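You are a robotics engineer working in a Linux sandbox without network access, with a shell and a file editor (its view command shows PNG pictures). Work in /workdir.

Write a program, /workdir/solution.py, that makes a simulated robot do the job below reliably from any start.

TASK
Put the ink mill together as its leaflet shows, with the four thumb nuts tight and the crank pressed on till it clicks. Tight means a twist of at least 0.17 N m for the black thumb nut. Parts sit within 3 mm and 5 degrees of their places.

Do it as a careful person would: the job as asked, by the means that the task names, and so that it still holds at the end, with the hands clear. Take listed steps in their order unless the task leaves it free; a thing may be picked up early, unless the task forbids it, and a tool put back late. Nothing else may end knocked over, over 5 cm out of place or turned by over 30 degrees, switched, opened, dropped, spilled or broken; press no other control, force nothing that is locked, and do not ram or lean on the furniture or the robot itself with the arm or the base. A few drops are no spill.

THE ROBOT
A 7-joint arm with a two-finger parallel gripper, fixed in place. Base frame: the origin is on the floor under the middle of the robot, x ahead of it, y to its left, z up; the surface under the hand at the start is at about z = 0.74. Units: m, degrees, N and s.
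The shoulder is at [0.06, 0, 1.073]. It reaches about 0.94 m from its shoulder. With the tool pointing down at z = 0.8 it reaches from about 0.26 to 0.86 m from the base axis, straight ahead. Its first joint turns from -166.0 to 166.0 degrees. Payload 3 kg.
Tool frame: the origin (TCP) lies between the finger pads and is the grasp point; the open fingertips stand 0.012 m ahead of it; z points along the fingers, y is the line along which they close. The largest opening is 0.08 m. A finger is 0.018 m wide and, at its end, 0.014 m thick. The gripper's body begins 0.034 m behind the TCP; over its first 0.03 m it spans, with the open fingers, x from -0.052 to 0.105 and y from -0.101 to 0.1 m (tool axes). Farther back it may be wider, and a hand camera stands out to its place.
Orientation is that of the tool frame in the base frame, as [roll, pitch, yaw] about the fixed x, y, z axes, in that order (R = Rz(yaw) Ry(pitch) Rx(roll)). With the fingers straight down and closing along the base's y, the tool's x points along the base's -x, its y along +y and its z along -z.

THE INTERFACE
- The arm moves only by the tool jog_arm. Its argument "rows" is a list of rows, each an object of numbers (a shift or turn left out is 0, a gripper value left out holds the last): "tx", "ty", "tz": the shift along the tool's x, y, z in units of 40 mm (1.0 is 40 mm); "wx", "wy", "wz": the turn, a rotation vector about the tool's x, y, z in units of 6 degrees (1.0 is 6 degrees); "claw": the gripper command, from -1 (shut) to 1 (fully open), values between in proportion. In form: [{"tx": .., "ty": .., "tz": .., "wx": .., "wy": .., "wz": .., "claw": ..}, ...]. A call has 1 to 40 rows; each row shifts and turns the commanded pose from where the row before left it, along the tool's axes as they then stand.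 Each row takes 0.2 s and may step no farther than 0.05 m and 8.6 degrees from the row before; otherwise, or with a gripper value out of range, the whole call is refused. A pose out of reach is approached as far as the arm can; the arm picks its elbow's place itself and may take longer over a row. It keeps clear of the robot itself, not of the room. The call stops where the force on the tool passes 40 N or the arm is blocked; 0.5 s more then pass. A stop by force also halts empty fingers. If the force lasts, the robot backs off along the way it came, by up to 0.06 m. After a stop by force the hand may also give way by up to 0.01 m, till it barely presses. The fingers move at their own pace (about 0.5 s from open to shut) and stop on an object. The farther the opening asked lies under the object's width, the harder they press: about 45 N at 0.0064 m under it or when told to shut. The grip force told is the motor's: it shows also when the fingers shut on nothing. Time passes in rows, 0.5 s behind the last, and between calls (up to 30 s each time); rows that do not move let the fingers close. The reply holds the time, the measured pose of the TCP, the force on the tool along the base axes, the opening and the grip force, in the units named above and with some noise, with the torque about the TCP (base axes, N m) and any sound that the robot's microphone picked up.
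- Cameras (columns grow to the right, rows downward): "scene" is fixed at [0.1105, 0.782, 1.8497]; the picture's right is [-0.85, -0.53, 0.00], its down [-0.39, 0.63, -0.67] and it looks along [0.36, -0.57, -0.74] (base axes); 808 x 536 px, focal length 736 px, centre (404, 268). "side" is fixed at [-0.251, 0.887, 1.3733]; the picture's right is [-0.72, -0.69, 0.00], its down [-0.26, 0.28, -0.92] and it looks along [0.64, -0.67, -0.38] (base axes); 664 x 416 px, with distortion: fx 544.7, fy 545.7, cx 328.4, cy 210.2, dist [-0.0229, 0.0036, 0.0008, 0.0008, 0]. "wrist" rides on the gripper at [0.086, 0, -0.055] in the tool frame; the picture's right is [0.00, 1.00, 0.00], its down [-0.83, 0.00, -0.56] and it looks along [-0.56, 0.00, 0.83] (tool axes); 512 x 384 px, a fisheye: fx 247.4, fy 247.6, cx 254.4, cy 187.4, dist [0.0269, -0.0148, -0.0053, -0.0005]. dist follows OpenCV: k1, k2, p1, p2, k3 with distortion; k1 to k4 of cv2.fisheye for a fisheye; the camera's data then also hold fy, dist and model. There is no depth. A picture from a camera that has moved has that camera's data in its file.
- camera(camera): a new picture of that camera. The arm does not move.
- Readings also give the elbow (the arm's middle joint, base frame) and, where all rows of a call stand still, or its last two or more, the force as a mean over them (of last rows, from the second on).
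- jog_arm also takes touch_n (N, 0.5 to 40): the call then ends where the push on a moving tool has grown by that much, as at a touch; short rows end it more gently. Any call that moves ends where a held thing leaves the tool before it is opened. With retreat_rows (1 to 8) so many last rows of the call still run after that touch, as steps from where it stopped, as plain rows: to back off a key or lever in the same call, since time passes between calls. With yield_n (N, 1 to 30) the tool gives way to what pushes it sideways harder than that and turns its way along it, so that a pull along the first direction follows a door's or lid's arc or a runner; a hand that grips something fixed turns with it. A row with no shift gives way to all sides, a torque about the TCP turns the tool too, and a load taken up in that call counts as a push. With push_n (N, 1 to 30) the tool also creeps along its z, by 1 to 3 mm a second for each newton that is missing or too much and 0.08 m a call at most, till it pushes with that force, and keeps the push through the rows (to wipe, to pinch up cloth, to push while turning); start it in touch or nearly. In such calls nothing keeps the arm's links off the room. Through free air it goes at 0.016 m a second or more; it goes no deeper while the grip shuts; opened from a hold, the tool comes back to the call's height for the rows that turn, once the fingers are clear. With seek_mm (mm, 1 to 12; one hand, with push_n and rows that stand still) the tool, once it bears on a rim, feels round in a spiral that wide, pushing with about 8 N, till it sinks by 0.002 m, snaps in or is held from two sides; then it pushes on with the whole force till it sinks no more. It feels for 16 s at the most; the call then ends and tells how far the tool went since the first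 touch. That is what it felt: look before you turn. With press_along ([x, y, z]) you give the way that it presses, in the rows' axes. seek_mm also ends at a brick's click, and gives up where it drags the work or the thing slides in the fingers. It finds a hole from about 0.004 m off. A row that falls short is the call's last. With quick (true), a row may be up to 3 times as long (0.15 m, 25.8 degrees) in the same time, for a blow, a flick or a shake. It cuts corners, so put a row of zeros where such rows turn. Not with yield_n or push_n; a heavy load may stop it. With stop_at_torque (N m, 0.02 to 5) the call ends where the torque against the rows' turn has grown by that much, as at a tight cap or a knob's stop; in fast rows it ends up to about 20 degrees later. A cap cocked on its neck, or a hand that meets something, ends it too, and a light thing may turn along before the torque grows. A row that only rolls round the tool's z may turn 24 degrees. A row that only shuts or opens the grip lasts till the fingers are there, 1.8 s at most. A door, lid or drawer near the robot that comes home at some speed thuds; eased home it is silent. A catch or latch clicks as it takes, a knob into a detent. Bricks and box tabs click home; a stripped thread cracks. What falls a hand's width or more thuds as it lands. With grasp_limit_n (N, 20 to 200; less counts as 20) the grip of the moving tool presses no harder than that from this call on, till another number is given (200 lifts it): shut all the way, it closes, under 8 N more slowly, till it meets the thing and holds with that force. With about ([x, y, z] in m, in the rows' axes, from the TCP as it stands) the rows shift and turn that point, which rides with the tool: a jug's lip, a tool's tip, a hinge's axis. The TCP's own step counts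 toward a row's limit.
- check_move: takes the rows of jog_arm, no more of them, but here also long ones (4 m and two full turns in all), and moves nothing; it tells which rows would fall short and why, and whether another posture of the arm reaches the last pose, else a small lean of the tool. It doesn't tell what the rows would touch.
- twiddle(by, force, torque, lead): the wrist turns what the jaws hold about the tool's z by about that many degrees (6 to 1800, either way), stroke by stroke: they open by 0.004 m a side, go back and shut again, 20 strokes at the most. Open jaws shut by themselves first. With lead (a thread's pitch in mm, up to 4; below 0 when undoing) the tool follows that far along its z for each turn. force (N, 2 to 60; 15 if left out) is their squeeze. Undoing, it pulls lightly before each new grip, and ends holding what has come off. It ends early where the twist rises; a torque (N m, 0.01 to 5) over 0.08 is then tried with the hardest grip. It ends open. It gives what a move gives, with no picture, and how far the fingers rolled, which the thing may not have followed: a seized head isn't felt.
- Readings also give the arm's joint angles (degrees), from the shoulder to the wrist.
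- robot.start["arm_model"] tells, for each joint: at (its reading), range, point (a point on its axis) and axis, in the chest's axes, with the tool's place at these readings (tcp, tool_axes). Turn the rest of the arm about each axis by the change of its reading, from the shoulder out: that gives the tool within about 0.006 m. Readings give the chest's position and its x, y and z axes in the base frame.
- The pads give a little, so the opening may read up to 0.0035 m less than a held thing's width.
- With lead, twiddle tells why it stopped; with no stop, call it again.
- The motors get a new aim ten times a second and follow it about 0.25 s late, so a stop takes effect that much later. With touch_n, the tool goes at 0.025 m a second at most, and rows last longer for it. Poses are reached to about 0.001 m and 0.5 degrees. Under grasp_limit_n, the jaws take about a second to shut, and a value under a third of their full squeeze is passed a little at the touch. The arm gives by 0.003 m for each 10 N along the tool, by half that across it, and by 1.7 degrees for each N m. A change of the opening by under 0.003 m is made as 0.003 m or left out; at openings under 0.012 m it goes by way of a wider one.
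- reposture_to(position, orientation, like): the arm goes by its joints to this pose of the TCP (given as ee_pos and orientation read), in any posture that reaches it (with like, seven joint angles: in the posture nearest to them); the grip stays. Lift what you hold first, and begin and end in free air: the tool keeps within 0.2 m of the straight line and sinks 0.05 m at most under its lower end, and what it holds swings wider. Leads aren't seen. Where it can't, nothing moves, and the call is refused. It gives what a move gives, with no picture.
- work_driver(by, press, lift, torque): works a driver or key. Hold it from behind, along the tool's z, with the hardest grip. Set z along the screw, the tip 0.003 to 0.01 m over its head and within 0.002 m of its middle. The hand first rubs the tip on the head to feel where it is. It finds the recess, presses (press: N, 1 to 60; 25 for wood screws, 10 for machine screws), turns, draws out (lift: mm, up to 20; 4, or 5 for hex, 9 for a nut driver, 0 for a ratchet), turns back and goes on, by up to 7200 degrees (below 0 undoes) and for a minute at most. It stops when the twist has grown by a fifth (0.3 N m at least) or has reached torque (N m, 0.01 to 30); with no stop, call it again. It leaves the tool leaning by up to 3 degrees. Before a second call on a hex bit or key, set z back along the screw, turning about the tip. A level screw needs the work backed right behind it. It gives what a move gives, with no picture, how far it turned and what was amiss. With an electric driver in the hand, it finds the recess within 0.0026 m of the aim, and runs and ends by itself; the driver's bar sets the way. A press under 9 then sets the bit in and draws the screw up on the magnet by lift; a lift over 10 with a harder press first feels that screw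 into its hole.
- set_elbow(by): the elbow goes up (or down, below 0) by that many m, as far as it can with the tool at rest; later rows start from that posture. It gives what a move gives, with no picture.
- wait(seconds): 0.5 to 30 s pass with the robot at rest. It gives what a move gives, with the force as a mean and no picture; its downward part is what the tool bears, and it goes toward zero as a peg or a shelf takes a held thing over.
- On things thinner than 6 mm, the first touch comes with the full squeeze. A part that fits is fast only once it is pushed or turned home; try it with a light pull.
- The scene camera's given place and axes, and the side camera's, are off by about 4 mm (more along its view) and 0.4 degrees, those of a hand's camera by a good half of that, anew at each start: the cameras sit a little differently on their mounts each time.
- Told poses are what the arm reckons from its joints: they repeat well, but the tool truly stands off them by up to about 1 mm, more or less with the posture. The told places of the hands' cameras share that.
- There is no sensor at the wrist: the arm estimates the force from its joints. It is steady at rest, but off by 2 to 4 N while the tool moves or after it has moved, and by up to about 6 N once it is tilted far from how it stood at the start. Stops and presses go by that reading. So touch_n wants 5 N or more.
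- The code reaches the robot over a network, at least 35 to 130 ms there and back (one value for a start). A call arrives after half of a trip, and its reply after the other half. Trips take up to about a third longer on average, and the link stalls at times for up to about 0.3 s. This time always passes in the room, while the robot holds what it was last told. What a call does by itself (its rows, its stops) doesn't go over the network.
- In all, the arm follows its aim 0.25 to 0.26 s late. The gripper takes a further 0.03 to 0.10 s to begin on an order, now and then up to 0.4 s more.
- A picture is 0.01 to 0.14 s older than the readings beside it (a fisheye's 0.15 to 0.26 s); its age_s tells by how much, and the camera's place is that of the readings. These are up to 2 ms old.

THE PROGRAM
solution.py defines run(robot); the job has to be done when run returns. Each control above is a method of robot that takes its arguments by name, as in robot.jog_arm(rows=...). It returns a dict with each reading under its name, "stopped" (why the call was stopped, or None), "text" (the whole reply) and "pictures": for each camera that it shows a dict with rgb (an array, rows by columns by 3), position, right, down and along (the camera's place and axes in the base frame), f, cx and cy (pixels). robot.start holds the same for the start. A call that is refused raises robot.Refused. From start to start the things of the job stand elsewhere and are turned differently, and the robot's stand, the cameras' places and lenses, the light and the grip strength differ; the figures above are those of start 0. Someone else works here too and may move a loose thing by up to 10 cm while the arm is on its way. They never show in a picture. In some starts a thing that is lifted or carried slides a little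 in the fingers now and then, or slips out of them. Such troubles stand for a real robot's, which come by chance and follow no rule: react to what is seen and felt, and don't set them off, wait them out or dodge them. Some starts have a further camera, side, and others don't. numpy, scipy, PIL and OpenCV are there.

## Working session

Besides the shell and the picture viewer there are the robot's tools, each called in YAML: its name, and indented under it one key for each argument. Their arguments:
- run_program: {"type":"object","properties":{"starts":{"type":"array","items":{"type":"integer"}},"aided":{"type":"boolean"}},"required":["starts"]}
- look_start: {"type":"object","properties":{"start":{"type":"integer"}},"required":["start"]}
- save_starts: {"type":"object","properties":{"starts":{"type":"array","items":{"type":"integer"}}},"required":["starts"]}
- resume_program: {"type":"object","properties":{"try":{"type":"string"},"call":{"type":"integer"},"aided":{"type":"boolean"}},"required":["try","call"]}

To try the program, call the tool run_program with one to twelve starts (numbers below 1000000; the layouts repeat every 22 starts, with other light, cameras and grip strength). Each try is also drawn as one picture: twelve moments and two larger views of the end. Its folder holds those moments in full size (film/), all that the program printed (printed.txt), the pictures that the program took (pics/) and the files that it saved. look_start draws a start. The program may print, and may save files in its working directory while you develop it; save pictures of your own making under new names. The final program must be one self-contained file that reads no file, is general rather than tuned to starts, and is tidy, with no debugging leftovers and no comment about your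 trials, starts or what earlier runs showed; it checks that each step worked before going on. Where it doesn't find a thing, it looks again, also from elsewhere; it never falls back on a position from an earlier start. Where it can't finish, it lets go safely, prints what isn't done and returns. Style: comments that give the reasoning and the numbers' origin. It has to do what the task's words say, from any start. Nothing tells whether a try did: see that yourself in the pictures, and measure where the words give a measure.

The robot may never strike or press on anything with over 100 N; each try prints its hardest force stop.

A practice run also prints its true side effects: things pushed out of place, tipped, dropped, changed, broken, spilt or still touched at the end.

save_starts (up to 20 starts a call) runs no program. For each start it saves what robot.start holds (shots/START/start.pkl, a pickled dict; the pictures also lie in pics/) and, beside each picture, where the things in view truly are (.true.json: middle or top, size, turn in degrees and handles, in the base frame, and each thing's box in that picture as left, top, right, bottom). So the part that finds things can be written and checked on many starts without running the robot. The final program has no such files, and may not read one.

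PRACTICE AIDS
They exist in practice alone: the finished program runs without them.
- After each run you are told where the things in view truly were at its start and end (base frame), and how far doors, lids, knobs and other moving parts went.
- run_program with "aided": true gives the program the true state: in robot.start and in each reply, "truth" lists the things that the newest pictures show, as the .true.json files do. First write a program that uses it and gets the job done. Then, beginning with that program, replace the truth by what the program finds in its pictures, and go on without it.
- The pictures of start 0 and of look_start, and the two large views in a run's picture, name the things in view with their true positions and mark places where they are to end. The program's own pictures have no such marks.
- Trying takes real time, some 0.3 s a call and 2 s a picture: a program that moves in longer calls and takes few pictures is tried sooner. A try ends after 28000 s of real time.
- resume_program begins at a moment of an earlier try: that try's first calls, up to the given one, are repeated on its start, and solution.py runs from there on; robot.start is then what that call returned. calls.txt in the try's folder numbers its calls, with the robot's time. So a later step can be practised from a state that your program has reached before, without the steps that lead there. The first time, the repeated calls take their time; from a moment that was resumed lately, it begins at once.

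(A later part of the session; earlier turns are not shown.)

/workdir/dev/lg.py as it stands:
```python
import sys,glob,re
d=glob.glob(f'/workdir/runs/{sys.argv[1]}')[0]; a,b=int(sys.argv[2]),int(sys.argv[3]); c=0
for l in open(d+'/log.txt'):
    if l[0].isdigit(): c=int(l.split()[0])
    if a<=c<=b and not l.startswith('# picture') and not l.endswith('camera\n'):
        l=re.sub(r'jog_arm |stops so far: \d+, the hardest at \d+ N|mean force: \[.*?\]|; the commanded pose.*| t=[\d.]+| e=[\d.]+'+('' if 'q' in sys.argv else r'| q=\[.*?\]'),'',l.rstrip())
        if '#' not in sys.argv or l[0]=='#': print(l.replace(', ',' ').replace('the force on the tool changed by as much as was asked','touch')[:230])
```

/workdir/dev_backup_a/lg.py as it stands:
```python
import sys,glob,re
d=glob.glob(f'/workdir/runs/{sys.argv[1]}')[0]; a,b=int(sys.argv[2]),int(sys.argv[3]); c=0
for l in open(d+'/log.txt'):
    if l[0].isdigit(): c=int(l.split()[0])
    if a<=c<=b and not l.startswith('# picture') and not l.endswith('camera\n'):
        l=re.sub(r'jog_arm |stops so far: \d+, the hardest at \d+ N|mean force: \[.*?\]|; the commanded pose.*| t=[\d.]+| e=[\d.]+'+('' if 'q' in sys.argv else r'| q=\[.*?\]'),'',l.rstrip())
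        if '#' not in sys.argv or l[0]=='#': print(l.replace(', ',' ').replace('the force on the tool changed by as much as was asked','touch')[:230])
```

```bash
cd /workdir/dev; python lg.py 020_start31 755 815 | cut -c1-210; ls ../runs/020_start31 | grep -E '^s(7[6-9]|8[01])' | tr '\n' ' '
```

```text
755 ((rows 1)) p=[0.601 0.0339 0.8345] F=[1.8 -0.3 2.0] M=[0.15 0.33 0.16] w=0.023 g=31.8 
756 ((rows 1)) p=[0.6009 0.034 0.8345] F=[1.8 -0.4 0.3] M=[0.25 0.19 0.3] w=0.0232 g=31.9 
757 ((rows 1)) p=[0.601 0.0339 0.8345] F=[-1.1 0.3 2.2] M=[0.17 -0.02 0.23] w=0.0232 g=32.3 
758 ((rows 1)) p=[0.6009 0.0338 0.8345] F=[0.0 -2.1 3.4] M=[0.31 0.36 0.19] w=0.023 g=32.0 
759 ((rows 1)) p=[0.6009 0.0338 0.8345] F=[1.0 1.0 -0.4] M=[0.26 -0.12 0.07] w=0.0227 g=32.0 
760 ((rows 1)) p=[0.6009 0.0338 0.8345] F=[3.0 -0.3 0.9] M=[0.25 0.34 0.34] w=0.0227 g=31.9 
761 ((rows 1)) p=[0.6009 0.0341 0.8344] F=[4.9 1.0 1.5] M=[0.02 0.65 0.29] w=0.023 g=31.9 
762 ((rows 1)) p=[0.601 0.0342 0.8344] F=[1.0 0.5 2.8] M=[0.16 0.0 0.04] w=0.0232 g=32.1 
# twists 0 0.232 [0.41 0.18 0.22 0.02 0.25 0.47 0.23 0.12 0.23 0.03 0.17 0.59 0.16 0.3 0.23 0.19 0.07 0.34 0.29 0.04]
763 ((rows 1)) p=[0.601 0.0338 0.8344] F=[1.6 0.4 0.3] M=[0.09 0.14 0.05] w=0.0291 g=0.0  / 
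764 ((rows 6)) p=[0.6013 0.0336 0.8792] F=[2.1 -0.1 -0.5] M=[0.11 0.16 -0.04] w=0.0291 g=0.1 
# frame 0.859 [-0.2 0.3 -0.0 | -0.0 -0.0 0.0]
# seated 0.974 0.904 (1 1) [0.9 1.1 0.9 | 0.6 -0.8 -0.0]
# ======== step 16 call 765 cpu 97.8
766 ((rows 21)) p=[0.8403 0.3069 0.83] F=[2.8 -0.5 2.8] M=[0.29 0.36 0.06] w=0.0563 g=0.0 
# close look hopper 0.883 [1.1 -0.4 -0.0 | 0.0 0.0 0.2]
# take 1.8 True 0.042 0.056 [0.84 21.4 0.775 -12.8 -15.4 140] skew 1.89e-15 [-12.1 -2.09e-09 33.2]
768 ((rows 2)) p=[0.8414 0.306 0.8202] F=[2.1 1.0 3.6] M=[0.08 0.29 0.13] w=0.0563 g=0.1 
769 ((rows 9) (touch_n 6)) p=[0.8425 0.3061 0.776] F=[3.1 1.3 1.6] M=[0.04 0.13 0.02] w=0.0563 g=0.1 
770 ((rows 1)) p=[0.8426 0.3061 0.7761] F=[1.2 1.1 0.9] M=[0.06 0.03 -0.06] w=0.0434 g=31.9  / 
# gripped 0.0434 [1.0 -0.2 -0.4 | -0.2 -0.0 0.3]
771 ((rows 5)) p=[0.8423 0.3065 0.8156] F=[2.1 1.1 -0.1] M=[-0.01 0.13 -0.04] w=0.0434 g=32.3 
# in hand 0.0434 0.897 [-1.2 -0.0 0.0 | 0.1 -0.3 0.2]
773 ((rows 17)) p=[0.689 -0.0226 0.8837] F=[2.1 0.0 0.4] M=[0.13 0.11 -0.01] w=0.0434 g=32.1 
# or slid 0.839 0.851 [-0.0 0.0 0.1 | -0.1 -0.3 -0.2]
# in hand 0.0434 0.839 [-0.0 0.0 0.1 | -0.0 -0.2 -0.0]
# frame 0.849 [0.6 -0.3 0.4 | 0.0 -0.1 0.1]
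775 ((rows 4) (touch_n 6)) p=[0.6879 -0.0214 0.8692] F=[0.8 1.5 0.6] M=[0.04 0.12 0.12] w=0.0434 g=31.6 
776 ((rows 2)) p=[0.6883 -0.0207 0.8693] F=[1.7 0.2 2.0] M=[0.24 0.08 0.01] w=0.0434 g=32.0 
777 ((rows 2)) p=[0.6885 -0.021 0.8696] F=[2.0 0.4 1.3] M=[0.2 0.12 -0.04] w=0.0434 g=32.3 
778 ((rows 5) (touch_n 6)) p=[0.6887 -0.021 0.8657] F=[0.5 0.2 1.6] M=[0.19 0.04 0.0] w=0.0434 g=31.3  / stopped in row 4: touch
# felt 8.63 [3.2 -0.3 -8.0 | -0.1 -0.0 -0.2] [0.5 0.2 1.6]
779 ((rows 5) (push_n 8) (press_along (-0.35 -0.00716 0.937)) (seek_mm 3)) p=[0.6868 -0.0205 0.8598] F=[4.6 0.0 -0.2] M=[0.39 0.3 0.07] w=0.0431 g=31.6  / the tool went since the first touch: [-0.0019 0.0005 -0
# sought 2.73 [-0.6 0.2 -3.1 | 0.1 0.4 -2.5] [4.6 0 -0.2]
780 ((rows 6)) p=[0.6864 -0.0205 0.8778] F=[1.3 0.5 -0.6] M=[0.02 0.18 -0.09] w=0.0431 g=31.0 
# TROUBLE it doesn't go in
781 ((rows 2)) p=[0.6873 -0.0202 0.8848] F=[1.5 0.1 -0.2] M=[0.23 0.03 -0.15] w=0.0431 g=31.3 
# or slid 0.746 0.848 [-0.3 0.1 -0.2 | -1.1 0.7 2.8]
# in hand 0.0431 0.746 [-0.5 0.1 -0.1 | -0.8 0.0 1.3]
# frame 0.853 [0.5 -0.2 0.5 | 0.0 -0.1 0.1]
783 ((rows 4) (touch_n 6)) p=[0.6889 -0.0219 0.87] F=[2.1 0.0 -0.2] M=[0.06 0.23 0.06] w=0.0431 g=31.1 
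784 ((rows 2)) p=[0.6884 -0.0211 0.8697] F=[2.8 0.0 0.5] M=[0.11 0.29 0.1] w=0.0431 g=30.5 
785 ((rows 5) (touch_n 6)) p=[0.6899 -0.0219 0.8638] F=[3.3 -2.3 1.2] M=[0.39 0.06 0.22] w=0.0428 g=31.3  / stopped in row 4: touch
# felt 6.63 [3.6 -0.1 -5.7 | 0.2 -0.1 -0.4] [3.3 -2.3 1.2]
786 ((rows 5) (push_n 8) (press_along (-0.349 0.00265 0.937)) (seek_mm 3)) p=[0.6977 -0.022 0.8555] F=[2.4 -0.9 3.2] M=[0.12 0.17 0.0] w=0.0417 g=31.9  / the tool went since the first touch: [0.0079 0.0003 -0.0
# sought -1.67 [7.2 -3.7 4.5 | 0.2 -0.8 0.2] [2.4 -0.9 3.2]
787 ((rows 1)) p=[0.6977 -0.022 0.8555] F=[2.2 0.6 2.3] M=[0.14 0.11 -0.04] w=0.0476 g=0.1  / 
788 ((rows 6)) p=[0.6976 -0.0215 0.9003] F=[1.4 2.1 0.5] M=[-0.12 0.23 -0.25] w=0.0476 g=0.0 
# frame 0.834 [0.7 -0.3 0.4 | 0.0 -0.0 0.1]
# seated 0.464 -0.883 (0.782 0.936) [0.1 0.1 -0.9 | 0.5 -0.2 -1.0]
790 ((rows 14)) p=[0.6859 -0.0555 0.9054] F=[0.5 0.9 -0.8] M=[0.07 0.03 0.05] w=0.0795 g=0.1 
792 ((rows 10)) p=[0.6559 -0.0367 0.9059] F=[1.9 -0.3 0.7] M=[0.19 0.2 0.02] w=0.0795 g=0.0 
# frame 0.851 [-0.3 0.3 0.1 | 0.0 -0.0 0.0]
# frame 0.759 [-0.1 -0.0 -0.1 | -0.0 -0.0 0.2]
# seated 0.361 1.53 (0.839 0.971) [1.2 -0.7 1.5 | 0.2 0.2 -2.1]
# MISS it isn't in its seat
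794 ((rows 7)) p=[0.655 -0.0364 0.9397] F=[1.3 -1.1 2.0] M=[0.13 0.09 -0.13] w=0.0795 g=0.1 
# found hopper 0.2 [0.126 0.022 0.0267] 65.4
796 ((rows 2)) p=[0.6482 -0.0198 0.9498] F=[-0.2 -0.9 1.6] M=[0.15 -0.22 0.01] w=0.0795 g=0.1 
798 ((rows 10)) p=[0.6473 0.2501 0.9509] F=[3.0 -0.4 0.5] M=[0.34 0.13 0.11] w=0.0795 g=0.0 
800 ((rows 10)) p=[0.3976 0.2503 0.9497] F=[2.1 0.1 0.9] M=[0.07 0.08 0.03] w=0.0795 g=0.1 
802 ((rows 11)) p=[0.3972 -0.0191 0.9508] F=[2.7 0.5 0.0] M=[0.09 0.47 0.13] w=0.0795 g=0.1 
804 ((rows 11)) p=[0.398 -0.2905 0.9508] F=[1.3 -1.1 1.6] M=[0.43 0.34 -0.03] w=0.0795 g=0.1 
806 ((rows 10)) p=[0.6472 -0.2883 0.9504] F=[0.3 -0.4 -1.0] M=[0.14 0.05 0.06] w=0.0795 g=0.1 
808 ((rows 32)) p=[0.6476 -0.0201 0.9501] F=[3.2 -0.1 0.4] M=[0.14 0.16 0.09] w=0.0795 g=0.0 
810 ((rows 10)) p=[0.6468 0.2505 0.9504] F=[1.1 -0.3 -1.1] M=[0.15 0.07 0.07] w=0.0795 g=0.0 
812 ((rows 10)) p=[0.3972 0.2502 0.9488] F=[0.6 -0.2 0.6] M=[0.37 -0.11 0.16] w=0.0795 g=0.1 
814 ((rows 12)) p=[0.3976 -0.0202 0.95] F=[0.9 -0.5 -0.5] M=[0.29 0.19 0.03] w=0.0795 g=0.1 
s765in.jpg s767near.jpg s772held.jpg s774held.jpg s782held.jpg s789in.jpg s793in.jpg 
```

```bash
cd /workdir/dev && wc -l p*.py x_dev.py && cat p6_job.py
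```

```text
   386 p1_geom.py
   160 p2_shapes.py
   426 p3_find.py
   157 p4_arm.py
   407 p5_plan.py
   525 p6_job.py
   338 p6_old.py
    58 x_dev.py
  2457 total


# ---------------------------------------------------------------- the job

WORK_AREA = 0.5  # round the frame; the neighbour's things stand beyond it
SEATED = 2.3 * MM  # the 3 mm that the task allows, less what a picture is good to
TIGHT = 0.17  # N m, by the task
PRESS = 30  # N: the most that a push fit takes, by the task
LEAD, THREAD = 1.0 * MM, 6 * 360  # a nut sinks 1 mm a turn and has 6 mm to go

# More spreads for `fit`.
AS_TAKEN = (1.5 * MM, 0.5 * MM, 1 * MM, 0.005, 0.005, 0.01)  # in the tool's axes
SLID = (5 * MM, 0.5 * MM, 5 * MM, 0.015, 0.2, 0.02)  # the pads fix all but three freedoms
NEARLY_THERE = (2 * MM, 2 * MM, 1.5 * MM, 0.003, 0.003, 0.005)  # the arm's own errors
IN_SEAT = (1 * MM, 1 * MM, 3 * MM, 0.03, 0.03, 0.03)  # in the mill's axes
ON_AXLE = (1.5 * MM, 3 * MM, 1.5 * MM, 0.03, 0.3, 0.03)


class Trouble(Exception):
    """A step didn't work."""


class Job:
    def __init__(self, robot):
        self.robot, self.arm = robot, Arm(robot)
        self.camera = inv(self.arm.T) @ View(robot.start["pictures"]["wrist"]).told
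        self.mount, self.tint, self.bench = pose(), None, None
        self.hold = None  # the plan by which a part is held
        self.hold_width, self.as_taken = 0.0, None  # the jaws' width and the part's pose in them at first

    # ------------------------------------------------------------ looking and going

    def view(self, picture):
        view = View(picture, self.mount, self.tint)
        view.tool = view.told @ inv(self.camera)
        view.cover = [(hand_shape(round(self.arm.width, 3), False), view.tool)]
        return view

    def picture(self, camera="wrist"):
        return self.robot.camera(camera=camera)["pictures"][camera]

    def look(self):
        return self.view(self.picture())

    def look_from(self, stops):
        """Views from those of the poses that the empty hand can get to."""
        views = []
        for T in stops:
            with contextlib.suppress(Trouble):
                self.go(T, 0.08)
                views.append(self.look())
        return views

    def go(self, T, opening=None):
        """Takes the hand to T, over and round everything on the table."""
        arm = self.arm
        for _ in range(2):
            if not alike(arm.T, T, 0.03, 20):
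                arm.raise_elbow()
            width = max(arm.width, opening or 0)
            if (poses := self.bench.route(arm.T, T, width, self.hold)) is None:
                raise Trouble("there is no free way for the hand")
            wary = {"touch_n": 2 * TOUCH} if self.bench.hits(T, width) > 5 else {}
            arrived = arm.follow(poses, opening, **wary)
            self.check_grip()
            if arrived or alike(arm.T, T, 5 * MM, 3):
                return
            if "left the tool" not in arm.text:
                arm.untangle()
        raise Trouble("the arm was stopped on its way")

    # ------------------------------------------------------------ finding the parts

    def overviews(self):
        """Pictures of the whole table: those of the start, then new ones from above the leaflet."""
        yield View(self.robot.start["pictures"]["scene"])
        yield self.view(self.robot.start["pictures"]["wrist"])
        for bearing in (0, -30, 30, -55, 55):
            self.arm.move(from_polar((0.45, bearing, TABLE_Z + 0.32, 0, 0, 0)), 0.035)
            yield self.look()
            yield View(self.picture("scene"))

    def locate(self):
        """Finds the frame and the leaflet, calibrates the hand's camera and finds the parts."""
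        views = []
        for view in self.overviews():
            views.append(view)
            for _, _, frame in detect([FRAME], [view], [])[:1]:
                leaflets = [T for v in views if (T := find_leaflet(v, frame)) is not None]
                if leaflets and (close := self.circle(frame, leaflets[0])):
                    wide = self.look_from(self.bench.overlooks(0))
                    self.tint = np.median([table_tint(v) for v in wide], axis=0)
                    for v in close:
                        v.tint = self.tint
                    self.bench.leaflet.T = fit(LEAFLET.shape, close + wide, leaflets[0], ON_TABLE,
                                               (20, *WIDE), self.bench.cover(self.bench.leaflet))[0]
                    note("leaflet", numbers(inv(leaflets[0]) @ self.bench.leaflet.T))  #DEV
                    self.take_stock(close + wide)
                    return self.bench.carve(views[0])
        raise Trouble("the frame and its leaflet aren't to be seen")

    def circle(self, frame, leaflet):
        """Views of the frame from four sides, if they bear out its pose."""
        self.bench, pictures = Bench(frame, leaflet), []
        for spin in (-90, 0, 90, 180):
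            self.go(from_polar((*polar(frame @ DOWN)[:2], TABLE_Z + 0.15, 0, 0, spin)), 0.08)
            pictures.append(self.picture())
        hands = [self.view(p).cover for p in pictures]
        # From afar the frame looks much the same when it is turned end for end.
        turned = about(apply(frame, FRAME.middle), turn(EZ, 180)) @ frame
        mount, frame, support = max((calibrate(pictures, T, hands) for T in (frame, turned)),
                                    key=lambda found: found[2])
        note("calibrated", numbers(mount), support)  #DEV
        if support < 0.45:
            return []
        self.mount, self.bench.frame.T = mount, frame
        return [self.view(p) for p in pictures]

    def take_stock(self, views, fallen=False):
        """Strikes out loose parts that are gone from their places and looks for those that lack."""
        bench = self.bench
        for part in bench.loose():
            sights = [part.kind.likeness(v, part.T, bench.cover(part)) for v in views
                      if np.linalg.norm(v.eye - part.T[:3, 3]) < 0.35]
            if max((share for share, seen in sights if seen > 0.6), default=1) < 0.15:
                note("gone", part.kind.name, sights, apply(inv(bench.frame.T), part.T[:3, 3]))  #DEV
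                bench.parts.remove(part)
        sure = [p for p in bench.parts if p.known or p.mark > SURE]
        lacking = [kind for kind, n in WANTED.items() if sum(p.kind is kind for p in sure) < n]
        for mark, kind, T in detect(lacking, views, [(p.kind.shape, p.T) for p in sure], fallen):
            note("found", kind.name, mark, apply(inv(bench.frame.T), T[:3, 3]), kind.tilt(T))  #DEV
            rivals = [p for p in bench.loose() if overlap(kind, T, p.kind.shape, p.T)]
            far = np.linalg.norm((T - bench.frame.T)[:2, 3]) > WORK_AREA
            if mark > max([SURE if far else LIKELY] + [p.mark for p in rivals]):
                # From above both sides of the guard look alike; only one has the gears' recess.
                known = mark > SURE and not fallen and kind is not GUARD
                bench.parts = [p for p in bench.parts if p not in rivals] + [Part(kind, T, mark, known)]
        for view in views:
            bench.carve(view)

    def study(self, part):
        """Settles the doubt about a find by close views; a false one is struck out."""
        views, cover = self.look_from(self.bench.viewpoints(part)), self.bench.cover(part)
        part.T, part.mark = identify(part.kind, views, part.T, cover)
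        for k, view in enumerate(views): sketch(f"study{k}", view, [(part.kind.shape, part.T)], cover)  #DEV
        note("studied", part.kind.name, part.mark, part.kind.tilt(part.T), part.T[2, :3])  #DEV
        part.studied, part.known = True, part.mark > 0.9 * SURE
        if part.mark < LIKELY:
            self.bench.parts.remove(part)

    def look_below(self):
        distance, bearing = polar(self.arm.T)[:2]
        above = from_polar((np.clip(distance, 0.32, 0.72), bearing, TABLE_Z + 0.2, 0, 0, 0))
        self.take_stock(self.look_from([above]), fallen=True)

    def find(self, kind, number):
        """Sees to it that so many loose parts of a kind are known, if they can be found.

        It looks all over the table from three sides before it makes do with a doubtful one.
        """
        bench = self.bench

        def lacking():
            return max(0, number - len(bench.loose(kind, known=True)))

        for spin in (None, 0, 180, 90):
            if spin is not None and lacking():
                self.take_stock(self.look_from(bench.overlooks(spin)), fallen=True)
            for part in [p for p in bench.loose(kind, known=False) if not p.studied][:3]:
                if lacking():
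                    self.study(part)
        for part in bench.loose(kind, known=False)[:lacking()]:
            part.known = True

    def miss(self, part, why):
        """Gives up what was known of a part's place and looks for it anew."""
        note("MISS", why)  #DEV
        self.hold = None
        self.bench.parts.remove(part)
        number = len(self.bench.loose(part.kind, known=True)) + 1
        self.look_below()
        self.find(part.kind, number)
        raise Trouble(why)

    # ------------------------------------------------------------ taking a part

    def choose(self, seat):
        """A plan for the part that goes into the seat most easily, or for one that hems it in."""
        bench, kind = self.bench, seat.kind
        self.find(kind, 1)
        left = WANTED[kind] - sum(p.kind is kind and p.fitted for p in bench.parts)
        parts = bench.loose(kind, known=True)[:left]
        if not parts:
            raise Trouble("none is to be seen")
        if plan := bench.plan(parts, seat) or bench.make_way(parts[0], seat):
            return plan
        self.miss(parts[0], "the hand can't get at it")  # a new look may show it otherwise

    def approach(self, seat, plan):
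        """Hovers over the part and looks, till the planned grip is right under the hand."""
        part, studied = plan.part, False
        for _ in range(5):
            hover = raised(plan.grip, HOVER)
            self.go(hover, plan.opening)
            view, cover = self.look(), self.bench.cover(part)
            T, mark = examine(part.kind, [view], part.T, cover, WIDE)
            # Parallel edges can catch a fit, so it also starts a little nearer and farther.
            ahead = 2.5 * MM * unit((T[:3, 3] - view.eye) * (1, 1, 0))
            T, mark = max((examine(part.kind, [view], pose(k * ahead) @ T, cover, (3, 2, 2))
                           for k in (0, -1, 1)), key=lambda found: found[1])
            note("close look", part.kind.name, mark, numbers(inv(part.T) @ T))  #DEV
            sketch("near", view, [(part.kind.shape, T)], cover)  #DEV
            if mark < 0.6 * LIKELY:
                self.miss(part, "it isn't where it was")
            clear = mark > 0.9 * SURE or studied
            if mark > LIKELY:
                part.T, part.mark = T, mark
            if not clear:
                self.study(part)
                studied = True
            self.take_stock([view])
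            plan = part in self.bench.parts and self.bench.plan([part], seat, near=plan.grip)
            if not plan:
                raise Trouble("the hand can't get at it")
            if clear and alike(raised(plan.grip, HOVER), hover, 0.013, 12):
                return plan
        raise Trouble("it can't be made out")

    def seize(self, plan):
        """Goes down from above a grip and shuts the jaws on the part."""
        arm = self.arm
        note("take", plan.cost, plan.rest is None, plan.width, plan.opening, polar(plan.grip), "skew", gap(plan.grip @ plan.in_hand, plan.part.T)[1], plan.in_hand[:3, 3] / MM)  #DEV
        arm.move(raised(plan.grip, HOVER - 0.01), opening=plan.opening)
        blocked = not arm.feel(plan.grip, 0.005) and arm.T[2, 3] > plan.grip[2, 3] + 3 * MM
        if not blocked:
            arm.grip(0)
        note("gripped", arm.width, numbers(inv(plan.grip) @ arm.T))  #DEV
        # The pads give by up to 3.5 mm; a skewed part keeps the jaws a little wider.
        widest = max(plan.width + 3 * MM, plan.opening - 6 * MM)
        if blocked or not max(plan.width - 4 * MM, MM) < arm.width < widest:
            arm.grip(plan.opening)
            arm.move(raised(plan.grip, HOVER))
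            raise Trouble("the fingers don't get hold of it")
        in_hand = inv(arm.T) @ plan.grip @ plan.in_hand
        in_hand[1, 3] = plan.in_hand[1, 3]  # the jaws have centred it
        self.hold = dataclasses.replace(plan, cost=0, grip=arm.T, in_hand=in_hand)
        self.hold_width, self.as_taken = arm.width, in_hand

    def check_grip(self):
        if self.hold and self.arm.width < max(self.hold_width - 6 * MM, 0.4 * self.hold_width):
            self.miss(self.hold.part, "it slipped out of the fingers")

    def check_hold(self, view):
        """Measures how the part sits in the jaws, where it may have slid. Tells whether that is clear."""
        self.check_grip()
        part, cover = self.hold.part, self.bench.cover(self.hold.part)

        def tried(in_hand, spread, reaches):
            T, support = fit(part.kind.shape, [view], view.tool @ in_hand,
                             spread, reaches, cover, view.tool)
            # Colours count for little here: the part is in the hand's shadow.
            support *= min(1, 0.7 + 0.4 * part.kind.likeness(view, T, cover)[0])
            # A fit that lies in one of the pads has caught a reflection.
            aside = abs((inv(view.tool) @ T - self.as_taken)[1, 3])
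            return support - 0.1 * max(0, aside / MM - 1.5), T

        mark, T = tried(self.hold.in_hand, AS_TAKEN, (4, 3, 2))
        if mark < 0.85:
            slides = [shift(x * MM, 0, z * MM) @ turn(EY, a) @ self.as_taken
                      for x in (0, -7, 7) for z in (0, 6, 12) for a in (0, -15, 15)]
            other, slid = max((tried(slide, SLID, (10, 6, 4, 3, 2))
                               for slide in (self.hold.in_hand, *slides)), key=lambda found: found[0])
            note("or slid", mark, other, numbers(inv(view.tool) @ slid @ inv(self.hold.in_hand)), "SLID" * bool(other > max(mark + 0.12, 0.5)))  #DEV
            if other > max(mark + 0.12, 0.5):
                mark, T = other, slid
        note("in hand", self.arm.width, mark, numbers(inv(view.tool) @ T @ inv(self.hold.in_hand)))  #DEV
        part.T, self.hold.in_hand = T, inv(view.tool) @ T
        sketch("held", view, [(part.kind.shape, T)], cover)  #DEV
        return mark > 0.5

    # ------------------------------------------------------------ putting it down

    def let_go(self, opening):
        self.hold.part.T, self.hold = self.arm.T @ self.hold.in_hand, None
        self.arm.grip(opening)
        self.arm.move(raised(self.arm.T, 0.045), 0.01)

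    def put_down(self, plan):
        """Sets the held part on the table as planned, by feel."""
        part, arm = plan.part, self.arm
        self.go(raised(plan.goal @ inv(self.hold.in_hand), 0.03))
        self.check_hold(self.look())
        T = plan.goal @ inv(self.hold.in_hand)
        spare = apply(T, hand_shape(plan.opening).corners)[:, 2].min() - TABLE_Z
        arm.feel(raised(T, -min(spare, 0.004)), 0.003)
        self.check_grip()
        self.let_go(plan.opening)
        part.T, part.jams, part.failed = plan.rest, 0, []
        part.detours += part.kind.tilt(plan.rest) < 20
        self.study(part)

    def frame_in(self, view):
        """The frame's pose as this picture has it, which takes in the arm's own errors here."""
        bench = self.bench
        T, support = fit(FRAME.shape, [view], bench.frame.T, NEARLY_THERE, NARROW,
                         bench.cover(bench.frame), pose(view.tool[:3, 3]))
        note("frame", support, numbers(inv(bench.frame.T) @ T))  #DEV
        return T if support > 0.4 else bench.frame.T

    def line_up(self, seat, goal):
        """Brings the held part before its seat. Gives the seat's pose as it is seen from there."""
        bench, place = self.bench, goal
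        before = seat.before(bench.frame.T, seat.entry + LINE_UP)
        for _ in range(3):
            self.go(before @ place @ inv(self.hold.in_hand))
            view = self.look()
            clear = self.check_hold(view)
            place = self.frame_in(view) @ inv(bench.frame.T) @ goal
            if clear and alike(before @ place @ inv(self.hold.in_hand), self.arm.T, 3 * MM, 2):
                break
            if not (clear and bench.direct(seat, [self.hold])):
                self.hold.part.jams += 1
                raise Trouble("it has slid in the fingers")
        return place

    def ease_in(self, seat, place):
        """Moves the held part into its seat by feel. Tells whether it went as far as it should."""
        arm, frame = self.arm, self.bench.frame.T
        way, home = frame[:3, :3] @ seat.way, place @ inv(self.hold.in_hand)

        def left():
            return way @ (home - arm.T)[:3, 3] / MM - seat.short

        mouth, arm.clicks = seat.before(frame, seat.entry + 2.5) @ home, 0
        if arm.feel(mouth) or left() < seat.entry - seat.short + 4.5:
            arm.settle(mouth)
            arm.feel(seat.before(frame, seat.short or -2) @ home, 0.003)
            note("felt", left(), numbers(inv(home) @ arm.T), arm.force)  #DEV
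            self.check_grip()
            if left() > max(2, seat.proud + 1):
                arm.press(way, PRESS if seat.kind is CRANK else 8, seek_mm=3)
                note("sought", left(), numbers(inv(home) @ arm.T), arm.force)  #DEV
        self.check_grip()
        return left() < seat.proud + 2

    def is_fast(self, seat):
        """Tries the held part with a light pull."""
        start = self.arm.T
        free = self.arm.feel(seat.before(self.bench.frame.T, 5) @ start, MM, 8)
        self.arm.move(start, 0.002)
        self.check_grip()
        note("pulled", free)  #DEV
        return not free

    def click(self, seat):
        """Presses the crank home. Tells whether it was heard to click, or else holds against a pull."""
        for reach in (3, 2, 2):
            if not self.arm.clicks:
                self.arm.press(self.bench.frame.T[:3, :3] @ seat.way, PRESS, seek_mm=reach)
                self.check_grip()
        return self.arm.clicks > 0 or self.is_fast(seat)

    def screw(self, seat, place):
        """Runs the nut that is held on its stud down, stroke by stroke. Tells whether it holds."""
        arm, nut, opening = self.arm, self.hold.part, self.hold.width + 2 * RELEASE

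        def over(spin, left):
            """The tool over the nut's hold while the nut has so many degrees left to go."""
            T = raised(place, NUT.holds[0][0][2] + (max(left, 0) / 360 + 0.5) * LEAD)
            return from_polar((*polar(T @ DOWN)[:3], 0, 0, spin))

        def free(spin):
            return self.bench.room(over(spin, 0), opening, nut) > 1.5 * MM

        def regrip(width):
            """Goes back for a new stroke, and follows the thread to half a stroke ahead of the nut."""
            arm.grip(opening)
            arm.roll(polar(arm.T)[5] - first)
            arm.move(over(first, left - (first - last) / 2), 0.005)
            arm.grip(width)
            if arm.width < self.hold_width - 1.5 * MM:
                self.miss(nut, "it fell off its stud")

        def mean_twist(width):
            """Each move leaves the reading off by some 0.1 N m, so it is taken after many short ones."""
            regrip(width)
            twists = []
            for _ in range(20):
                arm.roll(min(5, (first - last) / 20))
                twists.append(arm.twist)
            note("twists", width, np.mean(twists[4:]), np.array(twists).round(2))  #DEV
            return np.mean(twists[4:])

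        first = max(itertools.takewhile(free, range(0, 171, 10)), default=30)
        last = min(itertools.takewhile(free, range(0, -91, -10)), default=-30)
        # The thread is started before the nut is let go. It may sit off the tool's axis till then.
        stroke = np.arange(7, max(polar(arm.T)[5] - last, 10), 7)
        arm.follow([about(place[:3, 3], turn(EZ, -a)) @ arm.T for a in stroke])
        left = THREAD - stroke[-1]
        while left > 0:
            regrip(self.hold_width - 2 * MM)  # about 20 N
            arm.roll(min(first - last, left), 20 if left > 0.15 * THREAD else 8)
            left -= first - last
        # With the hardest grip the pads slip well over the twist that is asked for, and before the
        # thread strips. The same stroke with open jaws tells what the reading is without a load.
        for _ in range(8):
            idle = mean_twist(opening)
            if mean_twist(0) - idle > TIGHT:
                return True
        print("A thumb nut may not be tight.")
        return self.is_fast(seat)

    def fasten(self, seat, place):
        if seat.kind is NUT:
            return self.screw(seat, place)
        return seat.kind is not CRANK or self.click(seat)

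    def seated(self, part, seat, goal, views):
        """How much of the part these views show in or over its seat, and by how far it stands out."""
        bench, frame = self.bench, self.bench.frame.T
        for view in views:  # the part is judged against the frame in the same picture
            view.T = frame @ inv(self.frame_in(view)) @ view.T
        # The crank swings down on its axle once it is let go.
        spread, swings = (ON_AXLE, range(-90, 91, 30)) if part.kind is CRANK else (IN_SEAT, [None])
        axes, found = pose(goal[:3, 3], frame[:3, :3]), []
        for mm, swing in itertools.product(np.arange(0, seat.entry + 4, 4), swings):
            T = seat.before(frame, mm) @ (goal if swing is None else axes @ turn(EY, swing))
            T, support = fit(part.kind.shape, views, T, spread, NARROW, bench.cover(part), axes)
            out = (frame[:3, :3] @ seat.way) @ (goal - T)[:3, 3]
            found.append((support - 0.1 * (out > SEATED), out, T))
        support, out, part.T = max(found, key=lambda f: f[0])
        note("seated", support, out / MM, part.kind.likeness(views[0], part.T, bench.cover(part)), numbers(inv(goal) @ part.T), "PROUD" * bool(out > SEATED))  #DEV
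        sketch("in", views[0], [(part.kind.shape, part.T)], bench.cover(part))  #DEV
        return support, out

    def inspect(self, part, seat, goal):
        """Whether the part is seen to sit right down. A doubt is settled from two more sides."""
        support, out = self.seated(part, seat, goal, [self.look()])
        if support < 0.6 or out > SEATED:
            if views := self.look_from(self.bench.viewpoints(part)):
                support, out = self.seated(part, seat, goal, views)
            if support < 0.4:
                self.miss(part, "it isn't in its seat")
        return out < SEATED

    def put_in(self, seat, goal):
        """Puts the held part into its seat and checks it. One that sits badly is taken out again."""
        part, arm, frame = self.hold.part, self.arm, self.bench.frame.T
        place = self.line_up(seat, goal)
        home = self.ease_in(seat, place) and self.fasten(seat, place)
        for last in (False, True):
            if not home:
                arm.move(seat.before(frame, seat.entry + 8) @ arm.T, 0.004)
                part.jams += 1
                raise Trouble("it doesn't go in")
            again = dataclasses.replace(self.hold, grip=arm.T, opening=self.hold.width + 2 * RELEASE)
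            self.let_go(again.opening)
            if part.kind is CRANK:
                self.robot.wait(seconds=5)  # till it has stopped swinging
            if self.inspect(part, seat, goal) or last:
                part.fitted = True
                part.T = part.T if part.kind is CRANK else goal
                return
            self.go(raised(again.grip, HOVER), again.opening)
            self.seize(dataclasses.replace(again, in_hand=inv(again.grip) @ part.T))
            home = seat.proud > 0 and self.is_fast(seat) and self.fasten(seat, place)

    def fill(self, seat):
        """Gets a part into the seat, by way of a better place on the table where that is needed."""
        bench, why = self.bench, "it took too many tries"
        for _ in range(16):
            plan = None
            try:
                if not self.hold:
                    plan = self.choose(seat)
                    plan = self.approach(seat, plan)
                    self.seize(plan)
                    self.arm.move(raised(self.arm.T, 0.04), 0.012)
                    self.check_hold(self.look())
                part = self.hold.part
                if part.kind is seat.kind and part.jams < 2 and (
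                        direct := bench.direct(seat, [self.hold])):
                    return self.put_in(seat, direct.goal)
                self.set_aside(seat)
            except (Trouble, self.robot.Refused) as trouble:
                note("TROUBLE", trouble)  #DEV
                why = trouble
                if plan and not self.hold:
                    plan.part.failed.append(plan.grip)
        raise Trouble(f"{seat.kind.name}: {why}")

    def set_aside(self, seat):
        """Puts the held part on a free spot, or else back where it was taken from."""
        back = self.hold.goal if self.hold.rest is not None else self.hold.grip @ self.hold.in_hand
        self.put_down(self.bench.aside(seat, [self.hold])
                      or dataclasses.replace(self.hold, goal=back, rest=back))

    def withdraw(self, seat):
        """Puts down what is still held and takes the hand well clear of the mill."""
        with contextlib.suppress(Trouble, self.robot.Refused):
            if self.hold:
                self.set_aside(seat)
        with contextlib.suppress(Trouble, self.robot.Refused):
            if self.hold:  # it is lowered where it is, till it bears on something
                self.arm.feel(raised(self.arm.T, TABLE_Z + 0.015 - self.arm.T[2, 3]))
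                self.let_go(self.hold.opening)
            if self.bench:
                self.go(from_polar((0.45, polar(self.arm.T)[1], TABLE_Z + 0.28, 0, 0, 0)), 0.08)


def run(robot):
    robot = Logged(robot)  #DEV
    job, steps = Job(robot), leaflet_steps()
    if experiment(job, steps):  #DEV
        return  #DEV
    try:
        if not restore(job, steps):  #DEV
            job.locate()  #UNDENT
        while steps:
            store(job, 19 - len(steps))  #DEV
            job.fill(steps[0])
            steps.pop(0)
    except (Trouble, robot.Refused) as trouble:
        print(f"Stopped ({trouble}). Not fitted:", ", ".join(seat.kind.name for seat in steps))
    job.withdraw(steps[0] if steps else None)
```

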